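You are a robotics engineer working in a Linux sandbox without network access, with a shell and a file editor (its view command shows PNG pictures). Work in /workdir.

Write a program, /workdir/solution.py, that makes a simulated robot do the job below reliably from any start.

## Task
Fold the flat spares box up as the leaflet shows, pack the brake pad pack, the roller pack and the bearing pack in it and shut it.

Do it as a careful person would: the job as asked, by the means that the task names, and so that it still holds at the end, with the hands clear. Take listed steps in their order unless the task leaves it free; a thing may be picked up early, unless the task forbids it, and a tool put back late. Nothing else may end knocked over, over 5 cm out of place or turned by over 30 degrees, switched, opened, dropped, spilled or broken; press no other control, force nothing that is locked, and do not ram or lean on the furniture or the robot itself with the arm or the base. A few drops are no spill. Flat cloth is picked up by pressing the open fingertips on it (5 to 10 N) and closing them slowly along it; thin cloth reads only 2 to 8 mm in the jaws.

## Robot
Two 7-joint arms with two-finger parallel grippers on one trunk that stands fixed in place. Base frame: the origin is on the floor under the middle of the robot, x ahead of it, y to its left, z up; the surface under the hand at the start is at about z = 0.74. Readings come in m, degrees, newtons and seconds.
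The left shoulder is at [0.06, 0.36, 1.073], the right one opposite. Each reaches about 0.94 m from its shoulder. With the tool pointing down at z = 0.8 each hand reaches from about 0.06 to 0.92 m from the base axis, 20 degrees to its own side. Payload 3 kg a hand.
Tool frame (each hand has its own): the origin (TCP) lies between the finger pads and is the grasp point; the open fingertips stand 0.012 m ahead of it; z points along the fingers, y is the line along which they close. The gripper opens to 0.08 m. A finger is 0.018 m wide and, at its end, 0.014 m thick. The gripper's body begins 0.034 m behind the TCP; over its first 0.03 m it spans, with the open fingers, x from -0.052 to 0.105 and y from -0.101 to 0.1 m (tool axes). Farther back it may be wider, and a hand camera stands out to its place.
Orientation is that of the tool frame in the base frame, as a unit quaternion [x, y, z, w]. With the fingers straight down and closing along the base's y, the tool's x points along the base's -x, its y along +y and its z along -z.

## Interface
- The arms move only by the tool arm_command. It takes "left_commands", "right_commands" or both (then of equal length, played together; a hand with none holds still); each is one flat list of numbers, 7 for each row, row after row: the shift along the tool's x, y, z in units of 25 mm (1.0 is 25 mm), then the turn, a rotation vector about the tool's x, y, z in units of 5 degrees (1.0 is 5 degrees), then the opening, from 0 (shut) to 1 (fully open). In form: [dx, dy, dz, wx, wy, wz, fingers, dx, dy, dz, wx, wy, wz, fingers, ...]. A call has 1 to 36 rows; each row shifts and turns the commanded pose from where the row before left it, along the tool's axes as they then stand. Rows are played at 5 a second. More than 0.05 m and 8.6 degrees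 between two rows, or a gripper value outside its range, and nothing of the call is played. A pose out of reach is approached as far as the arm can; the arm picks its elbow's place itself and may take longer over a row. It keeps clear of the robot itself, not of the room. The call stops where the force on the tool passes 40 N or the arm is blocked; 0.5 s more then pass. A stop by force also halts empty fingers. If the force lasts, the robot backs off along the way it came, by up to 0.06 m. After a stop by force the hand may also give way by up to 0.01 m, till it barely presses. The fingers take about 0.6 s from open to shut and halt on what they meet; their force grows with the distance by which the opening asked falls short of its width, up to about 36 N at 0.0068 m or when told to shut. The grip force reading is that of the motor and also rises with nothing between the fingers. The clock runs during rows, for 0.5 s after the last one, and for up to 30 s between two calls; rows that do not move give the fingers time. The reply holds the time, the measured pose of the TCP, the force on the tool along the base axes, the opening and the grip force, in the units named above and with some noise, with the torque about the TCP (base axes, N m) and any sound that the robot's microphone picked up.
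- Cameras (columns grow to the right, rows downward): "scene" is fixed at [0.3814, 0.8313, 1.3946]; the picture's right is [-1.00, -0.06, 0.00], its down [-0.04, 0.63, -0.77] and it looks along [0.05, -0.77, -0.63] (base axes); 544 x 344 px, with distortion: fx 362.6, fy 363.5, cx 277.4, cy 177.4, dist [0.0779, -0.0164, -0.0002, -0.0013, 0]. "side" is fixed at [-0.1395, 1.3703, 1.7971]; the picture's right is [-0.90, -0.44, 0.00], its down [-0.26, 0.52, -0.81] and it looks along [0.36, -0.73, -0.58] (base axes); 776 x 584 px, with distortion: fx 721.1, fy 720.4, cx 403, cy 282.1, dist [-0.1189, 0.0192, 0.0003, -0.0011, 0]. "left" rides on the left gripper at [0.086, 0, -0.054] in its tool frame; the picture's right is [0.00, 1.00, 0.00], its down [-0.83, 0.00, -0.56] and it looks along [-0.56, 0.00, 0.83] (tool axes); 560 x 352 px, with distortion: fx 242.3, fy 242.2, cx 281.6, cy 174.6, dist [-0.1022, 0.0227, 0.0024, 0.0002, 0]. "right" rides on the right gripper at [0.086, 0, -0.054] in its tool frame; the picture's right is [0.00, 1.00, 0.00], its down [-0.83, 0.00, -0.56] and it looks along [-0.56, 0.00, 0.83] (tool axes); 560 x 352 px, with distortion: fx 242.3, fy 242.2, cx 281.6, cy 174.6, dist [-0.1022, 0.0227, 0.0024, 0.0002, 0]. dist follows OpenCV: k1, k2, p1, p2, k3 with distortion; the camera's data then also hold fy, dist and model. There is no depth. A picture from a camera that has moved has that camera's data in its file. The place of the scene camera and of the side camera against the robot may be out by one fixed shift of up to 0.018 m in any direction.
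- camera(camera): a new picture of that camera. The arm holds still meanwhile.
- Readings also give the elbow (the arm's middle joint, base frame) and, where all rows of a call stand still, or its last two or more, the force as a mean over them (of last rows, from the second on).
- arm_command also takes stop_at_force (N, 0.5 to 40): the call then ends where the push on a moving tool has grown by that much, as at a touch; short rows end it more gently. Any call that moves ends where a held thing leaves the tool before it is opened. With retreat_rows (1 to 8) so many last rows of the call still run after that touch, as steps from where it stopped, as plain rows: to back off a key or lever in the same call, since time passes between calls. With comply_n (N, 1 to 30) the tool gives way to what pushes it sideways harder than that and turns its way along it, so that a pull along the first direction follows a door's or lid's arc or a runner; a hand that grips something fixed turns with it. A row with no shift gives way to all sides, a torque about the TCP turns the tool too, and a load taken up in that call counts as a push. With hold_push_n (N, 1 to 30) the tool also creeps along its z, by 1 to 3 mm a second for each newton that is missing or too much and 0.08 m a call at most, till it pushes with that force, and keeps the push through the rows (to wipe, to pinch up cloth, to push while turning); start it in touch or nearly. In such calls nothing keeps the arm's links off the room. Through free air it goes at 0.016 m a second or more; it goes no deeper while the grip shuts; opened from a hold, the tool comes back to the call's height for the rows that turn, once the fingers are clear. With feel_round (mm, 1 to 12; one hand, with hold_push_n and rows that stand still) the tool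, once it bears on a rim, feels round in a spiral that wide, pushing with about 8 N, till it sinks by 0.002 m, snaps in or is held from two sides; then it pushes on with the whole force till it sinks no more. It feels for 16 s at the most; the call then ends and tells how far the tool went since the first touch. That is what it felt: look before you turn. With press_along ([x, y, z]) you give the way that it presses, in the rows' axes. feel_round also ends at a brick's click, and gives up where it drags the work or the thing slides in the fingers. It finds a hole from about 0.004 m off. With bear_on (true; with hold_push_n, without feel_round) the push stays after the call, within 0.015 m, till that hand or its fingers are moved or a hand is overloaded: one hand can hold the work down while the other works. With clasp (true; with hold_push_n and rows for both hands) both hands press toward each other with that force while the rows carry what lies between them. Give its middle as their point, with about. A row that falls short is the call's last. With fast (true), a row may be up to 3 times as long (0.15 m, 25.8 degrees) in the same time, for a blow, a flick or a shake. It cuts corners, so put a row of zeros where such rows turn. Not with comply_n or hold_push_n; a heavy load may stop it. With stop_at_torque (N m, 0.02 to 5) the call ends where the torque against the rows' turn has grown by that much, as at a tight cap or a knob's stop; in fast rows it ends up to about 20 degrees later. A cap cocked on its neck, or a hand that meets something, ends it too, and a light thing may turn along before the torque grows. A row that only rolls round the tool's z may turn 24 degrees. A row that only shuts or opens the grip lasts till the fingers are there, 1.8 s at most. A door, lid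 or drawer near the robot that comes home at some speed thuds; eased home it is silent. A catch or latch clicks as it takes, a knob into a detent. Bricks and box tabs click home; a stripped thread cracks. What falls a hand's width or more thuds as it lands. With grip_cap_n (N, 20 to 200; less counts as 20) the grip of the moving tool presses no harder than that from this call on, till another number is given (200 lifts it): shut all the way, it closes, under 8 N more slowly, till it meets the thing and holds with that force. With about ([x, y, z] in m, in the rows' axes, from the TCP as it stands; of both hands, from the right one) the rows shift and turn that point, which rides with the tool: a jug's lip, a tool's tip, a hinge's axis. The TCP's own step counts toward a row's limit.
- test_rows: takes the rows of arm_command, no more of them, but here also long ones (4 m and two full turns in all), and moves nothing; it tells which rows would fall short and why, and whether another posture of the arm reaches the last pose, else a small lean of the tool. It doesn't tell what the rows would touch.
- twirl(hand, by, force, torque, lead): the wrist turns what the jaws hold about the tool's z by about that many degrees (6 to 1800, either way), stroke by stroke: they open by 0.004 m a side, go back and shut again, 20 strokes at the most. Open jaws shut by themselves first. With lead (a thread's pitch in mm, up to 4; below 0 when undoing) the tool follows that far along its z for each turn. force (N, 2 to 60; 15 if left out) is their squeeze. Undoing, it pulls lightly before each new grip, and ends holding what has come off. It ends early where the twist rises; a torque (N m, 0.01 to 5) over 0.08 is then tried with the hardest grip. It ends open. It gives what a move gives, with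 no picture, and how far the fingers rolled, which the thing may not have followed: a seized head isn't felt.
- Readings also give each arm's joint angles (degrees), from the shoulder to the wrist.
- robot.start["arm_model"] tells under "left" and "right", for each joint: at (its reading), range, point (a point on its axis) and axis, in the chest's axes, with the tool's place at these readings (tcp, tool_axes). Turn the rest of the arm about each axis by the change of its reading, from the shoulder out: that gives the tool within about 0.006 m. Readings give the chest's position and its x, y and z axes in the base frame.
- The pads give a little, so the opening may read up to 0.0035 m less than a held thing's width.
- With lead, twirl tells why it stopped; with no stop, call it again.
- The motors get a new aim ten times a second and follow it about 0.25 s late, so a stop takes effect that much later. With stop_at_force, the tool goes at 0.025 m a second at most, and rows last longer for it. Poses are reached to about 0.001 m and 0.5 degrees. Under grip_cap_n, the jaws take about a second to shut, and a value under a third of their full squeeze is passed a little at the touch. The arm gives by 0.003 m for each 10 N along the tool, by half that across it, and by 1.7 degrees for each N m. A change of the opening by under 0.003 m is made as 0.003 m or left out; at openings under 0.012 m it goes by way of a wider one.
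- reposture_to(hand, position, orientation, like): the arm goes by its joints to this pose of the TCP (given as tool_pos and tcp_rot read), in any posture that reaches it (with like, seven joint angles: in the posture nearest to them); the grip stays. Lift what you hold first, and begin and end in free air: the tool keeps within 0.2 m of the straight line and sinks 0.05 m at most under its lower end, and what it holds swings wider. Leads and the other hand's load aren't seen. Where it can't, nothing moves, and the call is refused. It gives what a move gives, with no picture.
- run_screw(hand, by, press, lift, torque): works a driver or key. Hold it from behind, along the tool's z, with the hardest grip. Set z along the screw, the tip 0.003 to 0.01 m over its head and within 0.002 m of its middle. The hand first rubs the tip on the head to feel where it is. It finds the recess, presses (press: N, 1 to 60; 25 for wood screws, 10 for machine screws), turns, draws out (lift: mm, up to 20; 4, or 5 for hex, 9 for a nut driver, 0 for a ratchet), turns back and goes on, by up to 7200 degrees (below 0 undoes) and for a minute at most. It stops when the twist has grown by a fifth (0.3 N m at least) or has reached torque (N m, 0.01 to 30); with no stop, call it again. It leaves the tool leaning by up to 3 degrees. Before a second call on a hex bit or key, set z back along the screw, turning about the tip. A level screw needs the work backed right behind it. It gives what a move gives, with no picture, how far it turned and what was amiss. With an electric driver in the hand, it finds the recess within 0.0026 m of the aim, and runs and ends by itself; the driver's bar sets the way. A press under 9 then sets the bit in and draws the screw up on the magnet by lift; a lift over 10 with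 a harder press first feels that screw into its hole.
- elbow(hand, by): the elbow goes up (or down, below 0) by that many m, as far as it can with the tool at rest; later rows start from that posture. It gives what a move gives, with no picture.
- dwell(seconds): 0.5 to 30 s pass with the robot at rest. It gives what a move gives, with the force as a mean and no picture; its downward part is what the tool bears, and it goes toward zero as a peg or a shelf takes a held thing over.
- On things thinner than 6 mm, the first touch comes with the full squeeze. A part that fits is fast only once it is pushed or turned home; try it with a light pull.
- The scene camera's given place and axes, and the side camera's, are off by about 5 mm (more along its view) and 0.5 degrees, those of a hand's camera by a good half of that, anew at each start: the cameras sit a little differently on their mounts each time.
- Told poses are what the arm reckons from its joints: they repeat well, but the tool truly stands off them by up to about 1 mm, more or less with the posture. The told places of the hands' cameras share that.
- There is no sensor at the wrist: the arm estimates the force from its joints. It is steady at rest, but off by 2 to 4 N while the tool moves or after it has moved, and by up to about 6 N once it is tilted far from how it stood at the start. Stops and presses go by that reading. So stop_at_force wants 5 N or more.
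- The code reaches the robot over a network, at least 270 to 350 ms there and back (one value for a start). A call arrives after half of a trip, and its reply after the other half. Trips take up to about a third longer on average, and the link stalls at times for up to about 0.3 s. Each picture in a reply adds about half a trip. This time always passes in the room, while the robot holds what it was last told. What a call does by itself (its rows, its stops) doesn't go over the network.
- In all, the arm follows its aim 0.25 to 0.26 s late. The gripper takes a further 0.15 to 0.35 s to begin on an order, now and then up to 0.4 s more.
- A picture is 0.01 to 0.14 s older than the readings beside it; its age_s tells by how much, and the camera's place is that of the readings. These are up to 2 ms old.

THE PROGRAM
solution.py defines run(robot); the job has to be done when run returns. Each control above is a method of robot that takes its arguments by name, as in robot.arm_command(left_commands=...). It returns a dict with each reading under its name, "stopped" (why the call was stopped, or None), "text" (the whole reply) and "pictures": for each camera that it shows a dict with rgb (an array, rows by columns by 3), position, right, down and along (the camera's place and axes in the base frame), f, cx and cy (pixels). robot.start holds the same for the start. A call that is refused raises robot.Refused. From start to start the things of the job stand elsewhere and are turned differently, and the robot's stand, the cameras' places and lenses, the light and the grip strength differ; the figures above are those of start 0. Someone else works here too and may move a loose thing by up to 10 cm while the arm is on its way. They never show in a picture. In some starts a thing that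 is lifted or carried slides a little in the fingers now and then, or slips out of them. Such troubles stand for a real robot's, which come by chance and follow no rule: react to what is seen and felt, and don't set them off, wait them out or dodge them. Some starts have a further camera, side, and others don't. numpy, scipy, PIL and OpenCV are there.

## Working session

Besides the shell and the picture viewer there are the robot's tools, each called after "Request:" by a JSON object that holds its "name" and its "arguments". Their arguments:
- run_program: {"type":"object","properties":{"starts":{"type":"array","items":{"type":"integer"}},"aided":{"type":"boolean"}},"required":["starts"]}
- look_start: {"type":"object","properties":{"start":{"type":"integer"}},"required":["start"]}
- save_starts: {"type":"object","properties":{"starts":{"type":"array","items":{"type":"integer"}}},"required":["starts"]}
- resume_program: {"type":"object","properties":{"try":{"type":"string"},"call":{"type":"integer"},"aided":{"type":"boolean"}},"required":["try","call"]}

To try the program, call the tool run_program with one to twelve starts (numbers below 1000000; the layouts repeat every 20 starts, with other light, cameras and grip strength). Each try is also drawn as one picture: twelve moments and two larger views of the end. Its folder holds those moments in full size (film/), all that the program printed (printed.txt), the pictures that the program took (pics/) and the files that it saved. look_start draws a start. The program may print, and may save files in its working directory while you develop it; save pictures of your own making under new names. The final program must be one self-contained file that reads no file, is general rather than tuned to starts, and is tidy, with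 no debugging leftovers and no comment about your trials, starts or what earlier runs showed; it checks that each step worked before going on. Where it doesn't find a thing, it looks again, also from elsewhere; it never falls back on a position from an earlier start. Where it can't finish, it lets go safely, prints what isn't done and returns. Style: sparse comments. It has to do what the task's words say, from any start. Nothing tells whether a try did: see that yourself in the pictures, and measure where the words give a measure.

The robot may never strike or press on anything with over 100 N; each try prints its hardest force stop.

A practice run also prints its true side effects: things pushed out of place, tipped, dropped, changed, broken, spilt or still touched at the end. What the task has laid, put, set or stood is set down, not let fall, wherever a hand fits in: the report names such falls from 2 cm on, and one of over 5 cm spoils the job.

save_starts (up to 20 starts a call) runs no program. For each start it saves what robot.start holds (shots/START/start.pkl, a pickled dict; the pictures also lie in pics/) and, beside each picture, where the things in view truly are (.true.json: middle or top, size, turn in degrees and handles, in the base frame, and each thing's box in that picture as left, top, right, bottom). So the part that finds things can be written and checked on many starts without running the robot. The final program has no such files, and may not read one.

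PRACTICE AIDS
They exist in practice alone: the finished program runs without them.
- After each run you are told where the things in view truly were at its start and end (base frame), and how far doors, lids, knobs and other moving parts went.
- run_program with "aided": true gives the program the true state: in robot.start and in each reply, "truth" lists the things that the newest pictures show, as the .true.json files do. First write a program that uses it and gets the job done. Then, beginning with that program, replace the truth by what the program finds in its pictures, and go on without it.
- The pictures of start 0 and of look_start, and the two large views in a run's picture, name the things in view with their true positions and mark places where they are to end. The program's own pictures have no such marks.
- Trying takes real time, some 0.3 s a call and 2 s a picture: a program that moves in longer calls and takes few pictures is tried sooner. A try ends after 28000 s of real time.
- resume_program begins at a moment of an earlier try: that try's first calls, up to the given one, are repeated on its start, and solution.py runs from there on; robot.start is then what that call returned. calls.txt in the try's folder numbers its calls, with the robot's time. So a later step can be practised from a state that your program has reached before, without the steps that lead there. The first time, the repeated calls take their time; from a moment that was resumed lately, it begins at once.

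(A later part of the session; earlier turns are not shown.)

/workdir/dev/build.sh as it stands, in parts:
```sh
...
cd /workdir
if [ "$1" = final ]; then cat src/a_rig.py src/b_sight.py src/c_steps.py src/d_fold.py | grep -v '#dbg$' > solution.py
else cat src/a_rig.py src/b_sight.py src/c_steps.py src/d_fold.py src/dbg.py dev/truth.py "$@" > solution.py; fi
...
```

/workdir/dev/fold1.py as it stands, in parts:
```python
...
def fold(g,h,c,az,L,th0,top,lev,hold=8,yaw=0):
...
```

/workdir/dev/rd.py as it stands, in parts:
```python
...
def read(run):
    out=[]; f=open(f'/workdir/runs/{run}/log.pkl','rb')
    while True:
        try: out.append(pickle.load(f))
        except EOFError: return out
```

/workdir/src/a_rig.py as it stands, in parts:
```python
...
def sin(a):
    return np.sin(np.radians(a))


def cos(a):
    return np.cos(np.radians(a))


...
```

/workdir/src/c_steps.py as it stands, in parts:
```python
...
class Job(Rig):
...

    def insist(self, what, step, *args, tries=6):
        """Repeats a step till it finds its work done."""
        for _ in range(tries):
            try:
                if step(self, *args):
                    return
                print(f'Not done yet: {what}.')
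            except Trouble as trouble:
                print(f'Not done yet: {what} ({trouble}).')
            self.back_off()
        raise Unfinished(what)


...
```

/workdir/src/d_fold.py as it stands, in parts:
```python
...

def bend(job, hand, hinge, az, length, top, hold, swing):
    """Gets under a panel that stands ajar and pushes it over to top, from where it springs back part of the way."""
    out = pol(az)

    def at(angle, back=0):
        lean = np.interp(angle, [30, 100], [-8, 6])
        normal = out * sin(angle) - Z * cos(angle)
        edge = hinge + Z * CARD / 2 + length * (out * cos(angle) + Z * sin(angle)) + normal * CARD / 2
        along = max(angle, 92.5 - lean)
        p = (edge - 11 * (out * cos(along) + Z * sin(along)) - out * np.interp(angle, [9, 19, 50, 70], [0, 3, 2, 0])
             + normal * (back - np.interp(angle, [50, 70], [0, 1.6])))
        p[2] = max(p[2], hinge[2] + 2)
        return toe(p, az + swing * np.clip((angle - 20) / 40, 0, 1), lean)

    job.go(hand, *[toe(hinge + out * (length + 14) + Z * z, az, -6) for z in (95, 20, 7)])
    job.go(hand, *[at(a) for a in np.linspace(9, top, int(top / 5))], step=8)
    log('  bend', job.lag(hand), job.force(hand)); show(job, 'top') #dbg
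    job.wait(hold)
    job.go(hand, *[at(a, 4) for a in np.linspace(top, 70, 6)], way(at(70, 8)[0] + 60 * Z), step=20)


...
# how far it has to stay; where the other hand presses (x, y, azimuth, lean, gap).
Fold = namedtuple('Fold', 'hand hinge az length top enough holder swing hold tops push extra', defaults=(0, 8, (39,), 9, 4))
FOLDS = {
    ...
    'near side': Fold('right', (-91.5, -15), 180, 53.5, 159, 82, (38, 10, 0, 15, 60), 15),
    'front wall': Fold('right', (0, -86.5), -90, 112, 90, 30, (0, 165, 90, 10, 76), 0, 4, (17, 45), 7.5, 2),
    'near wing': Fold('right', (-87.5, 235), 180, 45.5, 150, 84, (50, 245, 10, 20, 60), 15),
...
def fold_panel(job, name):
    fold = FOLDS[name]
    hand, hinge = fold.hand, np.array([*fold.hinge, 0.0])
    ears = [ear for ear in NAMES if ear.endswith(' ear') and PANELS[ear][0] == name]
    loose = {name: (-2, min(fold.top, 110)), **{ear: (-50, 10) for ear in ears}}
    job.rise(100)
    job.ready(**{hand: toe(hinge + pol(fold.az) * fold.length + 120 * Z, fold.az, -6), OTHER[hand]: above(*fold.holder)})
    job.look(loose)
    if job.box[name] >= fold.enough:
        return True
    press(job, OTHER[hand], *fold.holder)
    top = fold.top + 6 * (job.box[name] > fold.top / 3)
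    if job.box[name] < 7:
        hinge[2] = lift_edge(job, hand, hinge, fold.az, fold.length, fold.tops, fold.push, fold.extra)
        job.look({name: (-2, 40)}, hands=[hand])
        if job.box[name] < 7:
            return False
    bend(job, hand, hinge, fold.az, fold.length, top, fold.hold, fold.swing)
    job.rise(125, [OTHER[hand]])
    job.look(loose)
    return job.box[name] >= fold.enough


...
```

Request:
{"name": "run_program", "arguments": {"starts": [110,116], "aided": true}}

```text
start 110: the program ran to its end; ended at 469 s after 207 calls; force stops 0; side effects: none; picture: runs/093_start110/film.png
truly, at the start (base frame, m): flat spares box middle [0.407, 0.083, 0.741], turned 10.0 degrees; brake pad pack middle [0.447, -0.259, 0.75], turned 27.0 degrees; flat spares box inside top [0.407, 0.085, 0.743], turned 10.0 degrees; roller pack middle [0.554, -0.22, 0.75], turned 171.0 degrees; bearing pack middle [0.447, -0.158, 0.749], turned 86.0 degrees; leaflet middle [0.823, 0.163, 0.873], turned -95.0 degrees; flat spares box right back ear middle [0.505, 0.214, 0.741], turned to 0.0 degrees (shut 90.0, open 0.0); flat spares box right side middle [0.524, 0.103, 0.741], turned to 0.0 degrees (shut 90.0, open 0.0); flat spares box right lid wing middle [0.476, 0.323, 0.741], turned to 0.0 degrees (shut 90.0, open 0.0); flat spares box inner wall middle [0.436, -0.087, 0.741], turned to -0.0 degrees (shut 90.0, open 0.0); flat spares box right front ear middle [0.542, -0.008, 0.741], turned to -0.0 degrees (shut 90.0, open 0.0); flat spares box back wall middle [0.389, 0.195, 0.741], turned to -0.0 degrees (shut 90.0, open 0.0); flat spares box wall top middle [0.431, -0.058, 0.741], turned to -0.0 degrees (shut 90.0, open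 0.0); flat spares box lid middle [0.371, 0.301, 0.741], turned to 0.0 degrees (shut 90.0, open 0.0); flat spares box front wall middle [0.426, -0.028, 0.741], turned to -0.0 degrees (shut 90.0, open 0.0)
truly, at the end (base frame, m): flat spares box middle [0.447, 0.056, 0.742], turned 15.0 degrees; brake pad pack middle [0.447, -0.259, 0.75], turned 27.0 degrees; flat spares box inside top [0.446, 0.058, 0.743], turned 15.0 degrees; roller pack middle [0.554, -0.22, 0.75], turned 171.0 degrees; bearing pack middle [0.545, -0.325, 0.749], turned 85.0 degrees; flat spares box wall top middle [0.468, -0.025, 0.795], turned to 90.3 degrees (shut 90.0, open 0.0); flat spares box front wall middle [0.469, -0.028, 0.768], turned to 89.5 degrees (shut 90.0, open 0.0); flat spares box inner wall middle [0.467, -0.021, 0.768], turned to 88.9 degrees (shut 90.0, open 0.0); flat spares box left front ear middle [0.407, -0.04, 0.768], turned to 89.6 degrees (shut 90.0, open 0.0); flat spares box right front ear middle [0.528, -0.009, 0.768], turned to 89.6 degrees (shut 90.0, open 0.0); flat spares box left back ear middle [0.365, 0.122, 0.768], turned to 88.8 degrees (shut 90.0, open 0.0); flat spares box right back ear middle [0.487, 0.151, 0.768], turned to 93.3 degrees (shut 90.0, open 0.0); flat spares box back wall middle [0.418, 0.166, 0.742], turned to -0.0 degrees (shut 90.0, open 0.0); flat spares box lid middle [0.391, 0.27, 0.741], turned to 0.0 degrees (shut 90.0, open 0.0); flat spares box right lid wing middle [0.494, 0.301, 0.742], turned to 0.3 degrees (shut 90.0, open 0.0); flat spares box left lid wing middle [0.286, 0.247, 0.742], turned to 0.3 degrees (shut 90.0, open 0.0)
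truly, parts that move: flat spares box right back ear turns from 90 (shut) to 0 (open) degrees: 0 at the start, -62.7 to 158 on the way, 93.3 at the end; flat spares box right side turns from 90 (shut) to 0 (open) degrees: 0 at the start, 0 to 156.5 on the way, 89.5 at the end; flat spares box right lid wing turns from 90 (shut) to 0 (open) degrees: 0 at the start, 0 to 0.3 on the way, 0.3 at the end; flat spares box inner wall turns from 90 (shut) to 0 (open) degrees: -0 at the start, -0.7 to 121 on the way, 88.9 at the end; flat spares box right front ear turns from 90 (shut) to 0 (open) degrees: -0 at the start, -64.2 to 139 on the way, 89.6 at the end; flat spares box back wall turns from 90 (shut) to 0 (open) degrees: -0 at the start, -1.6 to 0.4 on the way, -0 at the end; flat spares box wall top turns from 90 (shut) to 0 (open) degrees: -0 at the start, -1 to 92 on the way, 90.3 at the end; flat spares box lid turns from 90 (shut) to 0 (open) degrees: 0 at the start, -0.1 to 1.7 on the way, 0 at the end
Stopped; not done: cut, and the steps after it.

start 116: the program ran to its end; ended at 530 s after 235 calls; force stops 0; side effects: none; picture: runs/093_start116/film.png
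truly, at the start (base frame, m): flat spares box middle [0.562, 0.112, 0.741], turned -7.0 degrees; brake pad pack middle [0.419, -0.108, 0.75], turned -50.0 degrees; flat spares box inside top [0.562, 0.113, 0.743], turned -7.0 degrees; roller pack middle [0.365, -0.242, 0.75], turned -104.0 degrees; bearing pack middle [0.594, -0.128, 0.749], turned 16.0 degrees; flat spares box left side middle [0.444, 0.126, 0.741], turned to 0.0 degrees (shut 90.0, open 0.0); flat spares box back wall middle [0.576, 0.224, 0.741], turned to -0.0 degrees (shut 90.0, open 0.0); flat spares box left back ear middle [0.459, 0.238, 0.741], turned to 0.0 degrees (shut 90.0, open 0.0); flat spares box front wall middle [0.547, -0.001, 0.741], turned to -0.0 degrees (shut 90.0, open 0.0); flat spares box right side middle [0.679, 0.097, 0.741], turned to 0.0 degrees (shut 90.0, open 0.0); flat spares box left front ear middle [0.43, 0.015, 0.741], turned to -0.0 degrees (shut 90.0, open 0.0); flat spares box wall top middle [0.544, -0.03, 0.741], turned to -0.0 degrees (shut 90.0, open 0.0); flat spares box right back ear middle [0.693, 0.208, 0.741], turned to 0.0 degrees (shut 90.0, open 0.0); flat spares box lid middle [0.589, 0.331, 0.741], turned to 0.0 degrees (shut 90.0, open 0.0); flat spares box left lid wing middle [0.483, 0.348, 0.741], turned to 0.0 degrees (shut 90.0, open 0.0); flat spares box inner wall middle [0.54, -0.06, 0.741], turned to -0.0 degrees (shut 90.0, open 0.0)
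truly, at the end (base frame, m): flat spares box middle [0.485, 0.055, 0.742], turned 13.0 degrees; brake pad pack middle [0.464, -0.271, 0.75], turned -90.0 degrees; flat spares box inside top [0.484, 0.057, 0.743], turned 13.0 degrees; roller pack middle [0.365, -0.242, 0.75], turned -104.0 degrees; bearing pack middle [0.62, -0.225, 0.749], turned 1.0 degrees; flat spares box wall top middle [0.503, -0.026, 0.794], turned to 93.4 degrees (shut 90.0, open 0.0); flat spares box front wall middle [0.504, -0.03, 0.768], turned to 89.5 degrees (shut 90.0, open 0.0); flat spares box inner wall middle [0.502, -0.023, 0.768], turned to 85.8 degrees (shut 90.0, open 0.0); flat spares box right front ear middle [0.564, -0.013, 0.768], turned to 89.6 degrees (shut 90.0, open 0.0); flat spares box left front ear middle [0.442, -0.04, 0.768], turned to 89.6 degrees (shut 90.0, open 0.0); flat spares box left back ear middle [0.406, 0.121, 0.768], turned to 92.5 degrees (shut 90.0, open 0.0); flat spares box right back ear middle [0.527, 0.148, 0.768], turned to 92.7 degrees (shut 90.0, open 0.0); flat spares box lid middle [0.436, 0.271, 0.741], turned to 0.1 degrees (shut 90.0, open 0.0); flat spares box back wall middle [0.46, 0.165, 0.742], turned to -0.1 degrees (shut 90.0, open 0.0); flat spares box left lid wing middle [0.33, 0.25, 0.742], turned to 0.3 degrees (shut 90.0, open 0.0); flat spares box right lid wing middle [0.54, 0.298, 0.742], turned to 0.3 degrees (shut 90.0, open 0.0)
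truly, parts that move: flat spares box left side turns from 90 (shut) to 0 (open) degrees: 0 at the start, 0 to 157.6 on the way, 90.1 at the end; flat spares box back wall turns from 90 (shut) to 0 (open) degrees: -0 at the start, -0.3 to 6.8 on the way, -0.1 at the end; flat spares box left back ear turns from 90 (shut) to 0 (open) degrees: 0 at the start, -68 to 156.7 on the way, 92.5 at the end; flat spares box front wall turns from 90 (shut) to 0 (open) degrees: -0 at the start, -0.1 to 90.9 on the way, 89.5 at the end; flat spares box right side turns from 90 (shut) to 0 (open) degrees: 0 at the start, 0 to 156.2 on the way, 90.1 at the end; flat spares box left front ear turns from 90 (shut) to 0 (open) degrees: -0 at the start, -68.1 to 140.5 on the way, 89.6 at the end; flat spares box wall top turns from 90 (shut) to 0 (open) degrees: -0 at the start, -0.2 to 94.8 on the way, 93.4 at the end; flat spares box right back ear turns from 90 (shut) to 0 (open) degrees: 0 at the start, -61.3 to 157.4 on the way, 92.7 at the end
Not done yet: slide the blank within reach of both hands.
Stopped; not done: cut, and the steps after it.
```

```bash
cd /workdir; sed -n '/== fold up the front/,/== lock/p' runs/093_start110/trace.txt | cut -c1-130; echo; sed -n '/== lock/,$p' runs/093_start116/trace.txt | grep -v restart | sed 's/[nf]be=[0-9]* //g' | cut -c1-130
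```

```text
== fold up the front wall c140 t316 58 30
LOOK c143 t320 [446.8  55.3  14.3] 125/148 err [-0.1 -1.3 -0.3] fw 0+2
  press left [ 0.  -0.4  7.5] [-1.1  4.2 22.1] -0.1
  lift right lev 0.0 z 0.1 edge -2.3 give 3.7 push 7.9
  top r -1.2 [ 0.  -9.6  1.6]
  lift right lev 0.0 z 0.2 edge 0.3 give 4.0 push 7.2
  top r -3.9 [-0.5 -6.2  2.6]
LOOK c168 t374 [447.   56.   14.4] 34/34 err [-0.  -0.5 -0.3] fw 10+0
  bend [0.5 0.3 0.5] [ 0.  -0.2  0.2]
  ## top [0.1 0.  2. ] 15.0 0 fw=83 iw=7 nbe=89 nfe=88 ns=85 fbe=93 ffe=88 fs=86 wt=10
LOOK c175 t394 [447.1  54.8  14.4] 163/202 err [ 0.1 -1.6 -0.3] fw 45+4 wt 3-4
== lock the inner wall c175 t394 58 30

== lock the inner wall c206 t457 53 31
LOOK c209 t460 [483.8  55.6  12.7] 147/182 err [-0.6  0.4  0. ] fw 40+4 wt 7-6 iw 1-0
  press left [ 0.1 -0.2  8.1] [-2.5  4.7 24.5] 0.7
  ## stood [ 1.1 -0.9  1. ] 13.0 0 fw=91 iw=18 nfe=98 ns=86 ffe=98 fs=86 wt=69
  ## over [ 1.1 -0.9  1. ] 13.0 0 fw=90 iw=37 nfe=94 ns=87 ffe=94 fs=87 wt=70
  ## pinched [ 1.1 -0.9  1. ] 13.0 0 fw=90 iw=109 nfe=90 ns=90 ffe=90 fs=90 wt=71
[ 2.  -1.   1.7] [-2.1 -1.2  3.4] 8.9 
  tabs 1.2 [  1.8 -84.9   9. ] [-11.8  -0.2  34.1] 13.0 0.0 click, click
  ##  [ 1.1 -0.9  1. ] 13.0 0 fw=90 iw=85 nfe=90 ns=90 ffe=90 fs=90 wt=94
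LOOK c232 t521 [484.   55.2  12.7] 126/146 err [-0.7  0.2 -0. ] ffe 90-7 nfe 90-4 fw 90+0 wt 93-5 iw 86+6
== fold up the back wall c232 t521 52 33
>> Stopped; not done: cut, and the steps after it.
```

```bash
cd /workdir; python3 - <<'P'
def sub(p,pairs):
    s=open(p).read()
    for a,b in pairs:
        assert a in s,a
        s=s.replace(a,b)
    open(p,'w').write(s)
sub('src/d_fold.py',[("def bend(job, hand, hinge, az, length, top, hold, swing):","def bend(job, hand, hinge, az, length, top, hold, swing, bite):"),
("""        p = (edge - 11 * (out * cos(along) + Z * sin(along)) - out * np.interp(angle, [9, 19, 50, 70], [0, 3, 2, 0])
""","""        inward = np.interp(angle, [9, 9 + 500 / length, 50, 70], [bite - 3, bite, 2, 0])
        p = (edge - 11 * (out * cos(along) + Z * sin(along)) - out * inward
"""),
("""Fold = namedtuple('Fold', 'hand hinge az length top enough holder swing hold tops push extra', defaults=(0, 8, (39,), 9, 4))""",
"""Fold = namedtuple('Fold', 'hand hinge az length top enough holder swing hold tops push extra bite',
                  defaults=(0, 8, (39,), 9, 4, 3))"""),
("(17, 45), 7.5, 2),","(17, 45), 7.5, 2, 4.5),"),
("top, fold.hold, fold.swing)","top, fold.hold, fold.swing, fold.bite)")])
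sub('src/c_steps.py',[("*args, tries=6):","*args, tries=10):")])
P
sed -n 275,319p runs/092_start116/calls.txt | awk '{printf "%s:%s%s ", $1,$2,($4=="arm_command"?"":substr($4,1,1))}'; echo; sed -n 327,345p runs/092_start116/calls.txt | awk '{printf "%s:%s%s ", $1,$2,($4=="arm_command"?"":substr($4,1,1))}'
```

```text
275:603.1 276:604.7 277:606.0 278:606.4c 279:607.0c 280:611.0 281:612.8 282:615.3 283:616.8 284:618.1 285:622.5 286:625.4 287:629.2 288:632.0 289:635.7 290:638.3 291:639.7 292:641.2 293:643.5 294:645.6 295:648.0 296:651.3 297:651.6c 298:652.2c 299:656.1 300:658.1 301:660.6 302:662.0 303:666.3 304:669.2 305:673.0 306:675.9 307:679.6 308:682.1 309:685.6 310:689.2 311:692.9 312:694.4 313:695.9 314:697.1 315:699.1 316:702.0 317:703.5 318:705.1 319:706.4 
327:722.5 328:723.7 329:726.0 330:727.5 331:729.0 332:730.4 333:732.3 334:733.6 335:734.9 336:738.2 337:739.7 338:741.2 339:742.5 340:744.4 341:746.9 342:748.4 343:750.5 344:753.9 345:754.2c 
```

```bash
cd /workdir; grep camera runs/092_start116/calls.txt | awk '$1>200 && $1<380{printf "%s ", $1}'; echo; sed -n 228,274p runs/092_start116/calls.txt | awk '{printf "%s:%.1f%s ", $1,$2-t,($4=="arm_command"?"":substr($4,1,1)); t=$2}'
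```

```text
221 227 228 230 231 272 273 278 279 297 298 345 346 351 352 371 372 375 376 
228:500.1c 229:2.0 230:0.4c 231:0.5c 232:3.9 233:1.9 234:2.5 235:1.4 236:1.3 237:3.9 238:6.9 239:3.5 240:3.7 241:2.5 242:2.9 243:3.4 244:3.7 245:1.5 246:1.5 247:1.7 248:2.9 249:1.5 250:1.5 251:1.4 252:1.8 253:3.1 254:1.5 255:1.5 256:1.3 257:1.9 258:3.1 259:1.5 260:1.5 261:1.4 262:1.9 263:3.1 264:1.5 265:1.5 266:1.3 267:2.0 268:2.4 269:1.7 270:2.2 271:3.3 272:0.4c 273:0.5c 274:3.9 
```

```bash
cd /workdir && ls && wc -l src/*.py && cat dev/build.sh && dev/build.sh final && wc -l solution.py && diff dev/final_092.py solution.py
```

```text
__pycache__
dev
pics
runs
shots
solution.py
src
start0
  235 src/a_rig.py
  495 src/b_sight.py
  319 src/c_steps.py
  510 src/d_fold.py
   45 src/dbg.py
 1604 total
#!/bin/bash
# build.sh [final | extra files]
cd /workdir
if [ "$1" = final ]; then cat src/a_rig.py src/b_sight.py src/c_steps.py src/d_fold.py | grep -v '#dbg$' > solution.py
else cat src/a_rig.py src/b_sight.py src/c_steps.py src/d_fold.py src/dbg.py dev/truth.py "$@" > solution.py; fi
python3 -m py_compile solution.py
1534 solution.py
813c813
<     def insist(self, what, step, *args, tries=6):
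---
>     def insist(self, what, step, *args, tries=10):
1132c1132
< def bend(job, hand, hinge, az, length, top, hold, swing):
---
> def bend(job, hand, hinge, az, length, top, hold, swing, bite):
1141c1141,1142
<         p = (edge - 11 * (out * cos(along) + Z * sin(along)) - out * np.interp(angle, [9, 19, 50, 70], [0, 3, 2, 0])
---
>         inward = np.interp(angle, [9, 9 + 500 / length, 50, 70], [bite - 3, bite, 2, 0])
>         p = (edge - 11 * (out * cos(along) + Z * sin(along)) - out * inward
1154c1155,1156
< Fold = namedtuple('Fold', 'hand hinge az length top enough holder swing hold tops push extra', defaults=(0, 8, (39,), 9, 4))
---
> Fold = namedtuple('Fold', 'hand hinge az length top enough holder swing hold tops push extra bite',
>                   defaults=(0, 8, (39,), 9, 4, 3))
1158c1160
<     'front wall': Fold('right', (0, -86.5), -90, 112, 90, 30, (0, 165, 90, 10, 76), 0, 4, (17, 45), 7.5, 2),
---
>     'front wall': Fold('right', (0, -86.5), -90, 112, 90, 30, (0, 165, 90, 10, 76), 0, 4, (17, 45), 7.5, 2, 4.5),
1186c1188
<     bend(job, hand, hinge, fold.az, fold.length, top, fold.hold, fold.swing)
---
>     bend(job, hand, hinge, fold.az, fold.length, top, fold.hold, fold.swing, fold.bite)
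```

```bash
cd /workdir && cat src/d_fold.py
```

```text
# ---------------------------------------------------------------- folding

def bear_down(job, hand, force, idle, steps=3):
    for _ in range(steps):
        missing = force - (job.force(hand)[2] - idle)
        if missing < 2.5:
            break
        job.go(hand, way(job.aim(hand)[0] - Z * min(3.5, missing / 3.8)), STILL, step=2)


def press(job, hand, x, y, az, lean, gap=60, force=24, height=CARD):
    """Holds the card down with the fingertips; the arm's own give makes the force."""
    z = height + 9 * abs(sin(lean))
    job.go(hand, way([x, y, z + 70], att(az, lean), gap), way([x, y, z + 10]))
    idle = job.force(hand)[2]
    job.go(hand, *[way([x, y, z + dz]) for dz in (6, 3, 1.5, 0, -1.2, *np.linspace(-2, -force / 6, 2))], STILL)
    bear_down(job, hand, force, idle)
    job.pressing.add(hand)
    log('  press', hand, job.lag(hand), job.force(hand), idle) #dbg
    if job.lag(hand)[2] < 1.5:
        raise Trouble('there is no card under the fingers')


def slide_blank(job):
    """Both hands press on the flat blank, far apart, and take it along."""
    job.set_frame(*job.box.place())
    job.rise(130)
    job.ready(left=way([30, 190, 130], att(90, -12), 80), right=way([0, -115, 130], att(-90, 12), 80))
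    job.look()
    if not job.is_at(job.bench.flat):
        press(job, 'left', 30, 190, 90, -12, gap=80, force=12)
        press(job, 'right', 0, -115, -90, 12, gap=80, force=12)
        route = job.bench.route(job.box)
        moves = [(job.axes.T @ ([x, y, TABLE] - job.origin), job.axes.T @ rot(Z, yaw)) for x, y, yaw in route]
        job.move(**{h: [way(shift + turn @ job.aim(h)[0], turn @ job.aim(h)[1]) for shift, turn in moves] for h in HANDS})
        job.box = job.box.copy(route[-1])
    job.rise(190)
    job.calibrate(job.look())
    return job.is_at(job.bench.flat, 25)


def toe(p, az, lean):
    """Shut fingers with their camera toward az and the lower edge of their other side at p."""
    R = att(az, lean)
    return way(p + 9 * R[:, 0], R, 0)


def lift_edge(job, hand, hinge, az, length, tops, push, extra):
    """Pushes against the cut edge of a flat panel and lifts it by friction, so that its crease leaves it ajar.

    Gives the table's level as the hand felt it."""
    out = pol(az)

    def at(r, z):
        return toe(hinge + out * r + Z * z, az, -6)

    def arc(angle, r):
        return at(r * cos(angle), level + 1 + r * sin(angle))

    def felt():
        p, R = job.tip(hand)
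        p = p - 9 * R[:, 0] - hinge
        return p @ out, p[2]

    job.go(hand, *[at(length - 14, z) for z in (90, 17, 10, 6)])
    job.go(hand, at(length - 14, 0.5), STILL, step=1.4)
    level = felt()[1] - CARD
    job.go(hand, at(length - 14, 9), at(length + 14, 9), step=12)
    for top in tops:
        z = level + 3
        for r, height in ((13, 2.2), (10, 1), (7, 0.8), (4, 0.8)):
            job.go(hand, at(length + r, z), step=2)
            z += np.clip(level + height - felt()[1], -1.3, 1)
        idle, r = job.force(hand) @ out, length - 2.5
        while True:
            job.go(hand, at(r, z), STILL, step=1.5)
            pushed, give = job.force(hand) @ out - idle, felt()[0] - r
            if give > 7 or (give > 2.6 and pushed > push - 1):
                break
            if r < length - 15:
                raise Trouble('the edge of the card is not felt where it was seen')
            r -= np.clip((push + 1 - pushed) / 3, 1, 2.5)
        hinge = hinge + out * (felt()[0] - length)
        log('  lift', hand, 'lev %.1f z %.1f edge %.1f give %.1f push %.1f' % (level, felt()[1], r + give - length, give, pushed)) #dbg
        job.go(hand, *[arc(a, length - give - extra * min(1, a / 16)) for a in np.arange(0, top + 1, 150 / length)[1:]])
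        log('  top r %.1f' % (np.hypot(felt()[0], felt()[1] - level) - length), job.force(hand)) #dbg
        job.go(hand, *[STILL] * 6, *[arc(a, length - 3) for a in np.linspace(top, 5, 8)], arc(5, length + 2),
               at(length + 14, 7), step=9)
    job.go(hand, at(length + 14, 95))
    return level


def bend(job, hand, hinge, az, length, top, hold, swing, bite):
    """Gets under a panel that stands ajar and pushes it over to top, from where it springs back part of the way."""
    out = pol(az)

    def at(angle, back=0):
        lean = np.interp(angle, [30, 100], [-8, 6])
        normal = out * sin(angle) - Z * cos(angle)
        edge = hinge + Z * CARD / 2 + length * (out * cos(angle) + Z * sin(angle)) + normal * CARD / 2
        along = max(angle, 92.5 - lean)
        inward = np.interp(angle, [9, 9 + 500 / length, 50, 70], [bite - 3, bite, 2, 0])
        p = (edge - 11 * (out * cos(along) + Z * sin(along)) - out * inward
             + normal * (back - np.interp(angle, [50, 70], [0, 1.6])))
        p[2] = max(p[2], hinge[2] + 2)
        return toe(p, az + swing * np.clip((angle - 20) / 40, 0, 1), lean)

    job.go(hand, *[toe(hinge + out * (length + 14) + Z * z, az, -6) for z in (95, 20, 7)])
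    job.go(hand, *[at(a) for a in np.linspace(9, top, int(top / 5))], step=8)
    log('  bend', job.lag(hand), job.force(hand)); show(job, 'top') #dbg
    job.wait(hold)
    job.go(hand, *[at(a, 4) for a in np.linspace(top, 70, 6)], way(at(70, 8)[0] + 60 * Z), step=20)


# The folding hand; a point of the crease and the way to the free edge; the panel's length; how far it is bent over and
# how far it has to stay; where the other hand presses (x, y, azimuth, lean, gap).
Fold = namedtuple('Fold', 'hand hinge az length top enough holder swing hold tops push extra bite',
                  defaults=(0, 8, (39,), 9, 4, 3))
FOLDS = {
    'far side': Fold('left', (91.5, 15), 0, 53.5, 159, 82, (-45, -10, -170, 17, 60)),
    'near side': Fold('right', (-91.5, -15), 180, 53.5, 159, 82, (38, 10, 0, 15, 60), 15),
    'front wall': Fold('right', (0, -86.5), -90, 112, 90, 30, (0, 165, 90, 10, 76), 0, 4, (17, 45), 7.5, 2, 4.5),
    'near wing': Fold('right', (-87.5, 235), 180, 45.5, 150, 84, (50, 245, 10, 20, 60), 15),
    'far wing': Fold('left', (87.5, 255), 0, 45.5, 150, 84, (-35, 240, -170, 15, 60)),
    'flap': Fold('left', (0, 303.5), 90, 45, 110, 52, (0, 165, -90, 5, 60)),
}


def above(x, y, az, lean, gap):
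    return way([x, y, 125], att(az, lean), gap)


def fold_panel(job, name):
    fold = FOLDS[name]
    hand, hinge = fold.hand, np.array([*fold.hinge, 0.0])
    ears = [ear for ear in NAMES if ear.endswith(' ear') and PANELS[ear][0] == name]
    loose = {name: (-2, min(fold.top, 110)), **{ear: (-50, 10) for ear in ears}}
    job.rise(100)
    job.ready(**{hand: toe(hinge + pol(fold.az) * fold.length + 120 * Z, fold.az, -6), OTHER[hand]: above(*fold.holder)})
    job.look(loose)
    if job.box[name] >= fold.enough:
        return True
    press(job, OTHER[hand], *fold.holder)
    top = fold.top + 6 * (job.box[name] > fold.top / 3)
    if job.box[name] < 7:
        hinge[2] = lift_edge(job, hand, hinge, fold.az, fold.length, fold.tops, fold.push, fold.extra)
        job.look({name: (-2, 40)}, hands=[hand])
        if job.box[name] < 7:
            return False
    bend(job, hand, hinge, fold.az, fold.length, top, fold.hold, fold.swing, fold.bite)
    job.rise(125, [OTHER[hand]])
    job.look(loose)
    return job.box[name] >= fold.enough


def fold_ear(job, hand, sx, sy, start, top):
    """Swings an ear in with one finger and pinches it toward its side wall with the other behind that."""
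    R, z = att(90 * sy), 38
    wall = 91.5 + 46.6 / np.tan(np.radians(min(93, job.box['far side' if sx > 0 else 'near side'])))

    def at(angle, gap=48, back=0):
        r = 42 if angle < 90 else np.interp(angle, [90, 120], [25, 45])
        inward = r * sin(angle) - (CARD / 2 + back) * cos(angle) - (17 if angle < 90 else 0)
        outward = r * cos(angle) + (CARD / 2 + back) * sin(angle)
        gap = np.interp(angle, [0, 60], [0, gap])
        tilt = rot(Y, -sx * np.interp(angle, [-20, 40], [10, 0]))
        return way([sx * (wall - inward + gap / 2), sy * (92.8 + outward), z], tilt @ R, gap)

    first, last = at(start, back=11), at(85, back=4)
    pinch = at(top, CARD / 2 + 45 * sin(top) - CARD / 2 * cos(top))
    astride = way([sx * (wall - 17), pinch[0][1], z], R, 48)
    job.go(hand, way(first[0] + 50 * Z, *first[1:]), first)
    swing = [at(a) for a in np.linspace(start, 120, int((120 - start) / 10) + 1)[1:]]
    job.go(hand, *swing, astride, pinch, STILL, STILL, step=9)
    job.wait(6)
    show(job, 'pinched') #dbg
    job.go(hand, astride, STILL, STILL, at(120), at(100, back=3), last, way(last[0] + 60 * Z), step=12)


def fold_ears(job, end):
    hand, sy, top, enough, holder = (('left', 1, 157, 86, (0, -178, -90, 10, 76)) if end == 'back'
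                                     else ('right', -1, 138, 66, (0, 165, 90, 10, 76)))
    ears = {f'{side} {end} ear': sx for side, sx in (('near', -1), ('far', 1))[::sy]}
    loose, viewpoint = {ear: (-50, 125) for ear in ears}, way([0, 150 * sy, 130], att(90 * sy), 48)
    job.rise(100)
    job.ready(**{hand: viewpoint, OTHER[hand]: above(*holder)})
    job.look(loose)
    undone = [ear for ear in ears if job.box[ear] < enough]
    if undone:
        press(job, OTHER[hand], *holder)
        for ear in undone:
            fold_ear(job, hand, ears[ear], sy, min(job.box[ear] - 4, 60), top + 4 * (job.box[ear] > 50))
        job.rise(125, [OTHER[hand]])
        job.go(hand, viewpoint)
        job.look(loose)
    return all(job.box[ear] >= enough for ear in ears)


def roll_over(job):
    """Stands the front wall up and rolls its top and the inner wall over the ears, till the fingers pinch them."""
    R, outside, front = att(-180), -87.4, job.box['front wall']
    curl = job.box['wall top'] + job.box['inner wall']
    reach, wide = (43, 60) if curl < 20 else (34, 50)

    def at(y, z, gap):
        """The pad of the finger nearer the lid at y."""
        return way([0, y - gap / 2, z], R, gap)

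    def astride(y, z, gap, tilt=40):
        """The pad of the outer finger at y and z, the other one higher."""
        return way([0, y + gap / 2 * cos(tilt), z + gap / 2 * sin(tilt)], rot(X, tilt) @ R, gap)

    def spot(wall, top, inner, r):
        """A point on the outside of the inner wall, for the three panels' angles from upright."""
        return [-86.5, CARD / 2] + sum(length * np.array([sin(a), cos(a)]) for length, a in (
            (53.3, wall), (6.7, top), (r, inner), (CARD / 2, inner - 90)))

    def stand(angle, back=0):
        (y, z), (end, _) = [spot(angle - 90, angle - 90, angle - 90 + curl, r) for r in (reach, 52)]
        return at(min(y, end) - 17.2 - back, z - 2, wide)

    def over(angle, gap=None):
        # At the end the finger slides toward the crease, which keeps the tabs high enough to clear the base.
        if curl < 20:
            r = np.interp(angle, [50, 80, 90, 105, 150, 180], [43, 52, 44, 46, 45, 38])
            y, z = spot(0, min(0.7 * angle, 70), angle, r)
        else:
            r = np.interp(angle, [80, 90, 115, 150, 180], [42, 34, 36, 45, 38])
            y, z = spot(0, max(0, angle - 112), angle, r)
        return at(y - (13.5 if angle < 90 else 0), z, gap or y - outside)

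    if curl > 65:
        # The outer finger stands the wall up, and the other one comes down on the curled part from above.
        before = -100 - 62 * cos(front)
        arc = [astride(outside - 48 * cos(a), max(26, 48 * sin(a)), 80) for a in np.linspace(front - 10, 90, 8)]
        job.go('right', astride(before, 110, 80), astride(before, max(26, 48 * sin(front - 10)), 80), STILL)
        job.settle()
        job.go('right', *arc, step=6)
        show(job, 'stood') #dbg
        job.go('right', way(gap=62), STILL, astride(outside, 48, 62), way(gap=48), STILL, astride(outside, 48, 48), step=4)
        show(job, 'astride') #dbg
        job.go('right', astride(outside, 48, 40, 20), over(112), step=3, turn=4)
    else:
        start = min(front + 2, 70)
        first = stand(start, 12)
        job.go('right', way(first[0] + 40 * Z, R, wide), first, STILL)
        job.settle()
        job.go('right', *[stand(a) for a in np.linspace(start, 88, 8)],
               *[over(a, wide) for a in (22, 35, 50, 65, 80, 90) if a > curl + 10], step=8)
        show(job, 'stood') #dbg
        job.go('right', over(100, wide), over(108, wide), way(gap=over(108)[2]), STILL, STILL, STILL, over(108), step=5)
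    show(job, 'over') #dbg
    if job.go('right', *[over(a) for a in range(112, 161, 4)], STILL, step=5, options=dict(stop_at_force=32)):
        log('  wedged', job.tip('right')[0], job.force('right'), job.gap('right')) #dbg
        raise Trouble('the inner wall is wedged on the ears')
    job.go('right', over(166), STILL, STILL, over(172), STILL, STILL, step=2)
    for _ in range(3):
        job.go('right', way([0, -83.4, 19.5], R, 0), *[STILL] * 4, step=0.7, options=dict(grip_cap_n=200))
        show(job, 'pinched'); log(job.lag('right'), job.force('right'), job.gap('right'), job.heard) #dbg
        if 7 < job.gap('right') < 10.5:
            return
        job.go('right', way(gap=20), STILL, STILL, way([0, -77.5, 13]), way([0, -80.3, 15], gap=14), STILL, step=2)
    raise Trouble('the inner wall does not come up to the ears')


def press_tabs(job):
    """The palm pushes the inner wall down, while the tilted inner finger keeps its tabs over their slots."""
    (_, middle, _), thick, idle = job.tip('right')[0], job.gap('right'), job.force('right')[2]
    R, job.heard = rot(X, -8) @ att(-180), ''
    job.go('right', way([0, middle, 19], gap=13), *[STILL] * 4)
    for nudge in (1.2, 2.2, 0.4, 3, 1.2):
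        y = middle + thick / 2 - job.gap('right') / 2 - nudge
        job.go('right', way([0, y, 14], R), way([0, y, 4]), STILL, step=1.4, turn=4)
        bear_down(job, 'right', 32, idle, 5)
        log('  tabs %.1f' % nudge, job.tip('right')[0], job.force('right'), job.gap('right'), job.reply['right_grip_force'], job.heard); show(job, '') #dbg
        if 'click' in job.heard:
            job.wait(3)
            break
        job.go('right', way([0, y, 14]), step=4)
    job.go('right', way([0, y, 14]), way([0, middle, 18], att(-180), 24), STILL, way(gap=46), STILL, STILL, step=3)
    job.go('right', way([0, middle, 100]))


LOCKED = {'wall top': 88, 'inner wall': 91, 'front wall': 90}
UNLOCKED = [{'wall top': 0, 'inner wall': 0, 'front wall': (10, 75)},
            *[{'wall top': angle, 'front wall': (10, 75), 'inner wall': (-10, 110)} for angle in (5, 30)]]


def lock_front(job):
    def locked():
        job.rise(125)
        job.go('right', way([0, -150, 130], att(-90)))
        job.look(LOCKED, *UNLOCKED)
        return job.box['front wall'] > 82

    if locked():
        return True
    job.ready(left=above(*FOLDS['front wall'].holder))
    press(job, 'left', *FOLDS['front wall'].holder)
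    roll_over(job)
    press_tabs(job)
    return locked()


# ---------------------------------------------------------------- the tray and the lid

def on_front_wall(hand, tilt=0, z=25, lift=0, gap=None):
    """The hand astride the front wall while the tray is tipped up about its back crease."""
    hinge, R = np.array([0, 86.5, CARD / 2]), rot(X, -tilt)
    return way(hinge + R @ ([0, -83.2, z] - hinge) + lift * Z, R @ att(0 if hand == 'left' else -180), gap)


def take_tray(job, hand):
    tilt = job.box['base']
    job.go(hand, on_front_wall(hand, tilt, 100, gap=40), on_front_wall(hand, tilt), way(gap=0), STILL, STILL,
           options=dict(grip_cap_n=200))
    log('  tray grip', job.gap(hand), job.lag(hand)) #dbg
    if not 6 < job.gap(hand) < 14:
        raise Trouble('the front wall is not in the fingers')
    return tilt


def tip_tray(job, hand, start, end):
    job.go(hand, *[on_front_wall(hand, a, lift=1) for a in np.linspace(start, end, int(abs(end - start) / 4) + 2)])


def slide_tray(job, hand, tilt, place):
    job.box = job.box.copy(place)
    job.set_frame(*place)
    job.go(hand, on_front_wall(hand, tilt, lift=1), on_front_wall(hand, tilt), step=12, turn=3)


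def leave_tray(job, hand, tilt):
    job.go(hand, way(gap=36), STILL, STILL, on_front_wall(hand, tilt, 100))


def raise_back_wall(job):
    """Tips the tray up till the back wall is square to it, and leaves the box lying on its lid."""
    job.rise(130)
    job.go('right', way([-40, -260, 200], att(-120)))
    job.posture('left', [0, -83.2, 200], att(0), 57)
    job.look(STANDING, LAID)
    tip_tray(job, 'left', take_tray(job, 'left'), 88)
    show(job, '88') #dbg
    job.wait(3)
    tip_tray(job, 'left', 88, 40)
    slide_tray(job, 'left', 40, job.bench.laid)
    leave_tray(job, 'left', 40)
    job.posture('left', [60, 260, 200], att(10), 60)
    job.posture('right', [-150, 220, 200], att(-170), 30)
    job.look(LAID, STANDING)
    return job.box['base'] > 25 and job.is_at(job.bench.laid, 30)


def stand_tray(job):
    job.rise(200)
    job.move(left=[way([40, 350, 220], att(90))], right=[way([0, -60, 220], att(-120))])
    job.look(LAID, STANDING)
    tilt = take_tray(job, 'right')
    slide_tray(job, 'right', tilt, job.bench.standing)
    tip_tray(job, 'right', tilt, 0)
    leave_tray(job, 'right', 0)
    job.go('right', way([0, -120, 160], att(-90)))
    job.look(STANDING, LAID)
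    return job.box['base'] < 4 and job.is_at(job.bench.standing, 30)


def on_lid(angle, back=0, r=None):
    """Shut fingers on the outside of the lid, r from its crease; angle is the lid's against the table."""
    r, lean = r or np.interp(angle, [70, 105], [150, 125]), np.interp(angle, [110, 150], [45, 30])
    wall = min(89, angle - np.interp(angle, [34, 60], [0, 10]))
    crease = np.array([0, 86.5 + 53 * cos(wall), CARD / 2 + 53 * sin(wall)])
    normal = np.array([0, sin(angle), -cos(angle)])
    p = crease + r * np.array([0, cos(angle), sin(angle)]) + normal * (CARD / 2 + 9 * abs(sin(angle + lean)) + back)
    return way(p, att(90, lean), 0)


def swing_lid(start, end):
    return [on_lid(a) for a in np.linspace(start, end, int(abs(end - start) / 4) + 2)]


def on_flap(lid, flap, back=0):
    """Shut fingers on the outside of the flap; lid and flap are their angles against the table."""
    crease = np.array([0, 86.5 + 164 * cos(lid), 54.5 + 164 * sin(lid)])
    r = min(33, (crease[2] - 69) / -sin(flap))
    normal = np.array([0, sin(flap), -cos(flap)])
    return toe(crease + r * np.array([0, cos(flap), sin(flap)]) + normal * (CARD / 2 + back), -90, 30)


SHUT = {'back wall': 89, 'lid': (80, 96), 'flap': 90}
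AJAR = [{'lid': angle, 'back wall': (15, 92), 'flap': (40, 100)} for angle in range(0, 72, 12)]
LOWERED = [{'back wall': 89, 'lid': (55, 80), 'flap': angle} for angle in range(52, 96, 6)]
BEFORE_BOX = way([0, -170, 210], att(-90, 12), 80)


def lid_angle(job):
    return job.box['back wall'] + job.box['lid']


def is_shut(job):
    job.move(left=[way([20, 330, 300], att(90, 10), 80)], right=[BEFORE_BOX])
    views, tray = job.look(SHUT, *AJAR), footprint(job.box.outlines()[:1])
    return lid_angle(job) > 175 and not any(
        tray[cells(spot)] for view in views for name in PACKS for spot, _ in sightings(view, name, 20))


def press_front(job, lean):
    """Bears on the rolled front wall, which holds the box and seats the inner wall's tabs."""
    press(job, 'right', 0, -83.4, -90, lean, height=55.5)
    job.wait(4)


def lower_lid(job):
    """Gets behind the lid and pushes it over till its flap hangs above the front wall."""
    into_lid = np.linalg.inv(job.box.frames()[NAMES.index('lid')]) @ rigid(rot(Z, job.box.state[3]), job.box.state[:3])
    start = next((a for a in range(156, 20, -2) if (into_lid @ [*on_lid(a)[0], 1])[2] < -14), 20)
    p, R, _ = on_lid(start, r=190) if start < 60 else on_lid(start, 20)
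    job.ready(left=way([0, p[1], 300], R, 0))
    if start < 112:
        press_front(job, 8)
    job.go('left', way(p + 50 * Z), way(p), step=25)
    job.go('left', *swing_lid(start, max(start, 112)), step=10)
    job.rise(75, ['right'])
    job.go('right', BEFORE_BOX)
    job.go('left', *swing_lid(max(start, 112), 156), step=10)
    job.look(*LOWERED, *AJAR, hands=['right'])
    if lid_angle(job) < 140:
        raise Trouble('the lid has slipped off the fingers')


def tuck_lid(job):
    """The right hand turns the flap in behind the front wall, and the left one pushes the lid home."""
    flap = lid_angle(job) + job.box['flap']
    job.go('left', on_lid(156))
    job.go('right', way([0, -150, 130], att(-90, 30), 0), on_flap(156, flap, 25), on_flap(156, flap, 5),
           *[on_flap(156, a) for a in np.linspace(flap, 266, 10)])
    angles = np.linspace(156, 169, 6)
    job.move(left=[on_lid(a) for a in angles], right=[on_flap(a, min(272, a + 110)) for a in angles])
    job.go('right', on_flap(169, 272, 15), BEFORE_BOX)
    job.go('left', *swing_lid(169, 180.5), step=3)
    show(job, '182'); log(job.lag('left'), job.force('left')) #dbg
    job.wait(8)
    job.go('left', *swing_lid(180, 165), way([0, 150, 200], att(90), 80))
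    job.wait(5)


def shut_lid(job):
    job.set_frame(*job.box.place())
    job.rise(130, ['right'])
    if not is_shut(job):
        lower_lid(job)
        tuck_lid(job)
        if not is_shut(job):
            return False
    press_front(job, -4)
    job.rise(130, ['right'])
    shut = is_shut(job); show(job, 'end'); return shut #dbg
    return is_shut(job)


# ---------------------------------------------------------------- the job

def work(job):
    def with_room(what, step, *args):
        job.insist(what, lambda _: all(clear_away(job, name) for name in PACKS) and step(job, *args))

    job.insist('find the box and the packs', survey)
    for name in PACKS:
        job.insist(f'move the {name} out of the way', clear_away, name)
    job.watched = set(PACKS)
    with_room('slide the blank within reach of both hands', slide_blank)

    job.posture('left', [150, 40, 200], att(0), 55)
    job.posture('right', [-60, -60, 200], att(-170, 10), 38)
    for name in ('far side', 'near side'):
        with_room(f'fold up the {name} wall', fold_panel, name)
    job.go('right', way([-60, -150, 130], att(-130)))
    for end in ('back', 'front'):
        with_room(f'fold in the {end} ears', fold_ears, end)
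    with_room('fold up the front wall', fold_panel, 'front wall')
    with_room('lock the inner wall', lock_front)
    with_room('fold up the back wall', raise_back_wall)
    job.watched.clear()
    for name in ('near wing', 'far wing'):
        job.insist(f'fold up the {name}', fold_panel, name)
    job.move(left=[way([60, 330, 130], att(45))], right=[way([0, 165, 130], att(-90))])
    job.posture('left', [0, 335, 130], att(90), 58)
    job.insist('fold up the flap', fold_panel, 'flap')
    job.insist('stand the tray on its base', stand_tray)

    for name in PACKS:
        job.insist(f'pack the {name}', pack_in, name)
    job.insist('shut the lid', shut_lid)


def run(robot):
    job = Job(robot)
    try:
        work(job)
        print('The box is folded, packed and shut.')
    except (Unfinished, Trouble) as what:
        print(f'Stopped; not done: {what}, and the steps after it.')
    if job.load:
        try:
            put_aside(job)
        except Trouble as trouble:
            print(f'The pack in the hand could not be set down properly: {trouble}')
    job.back_off()
```

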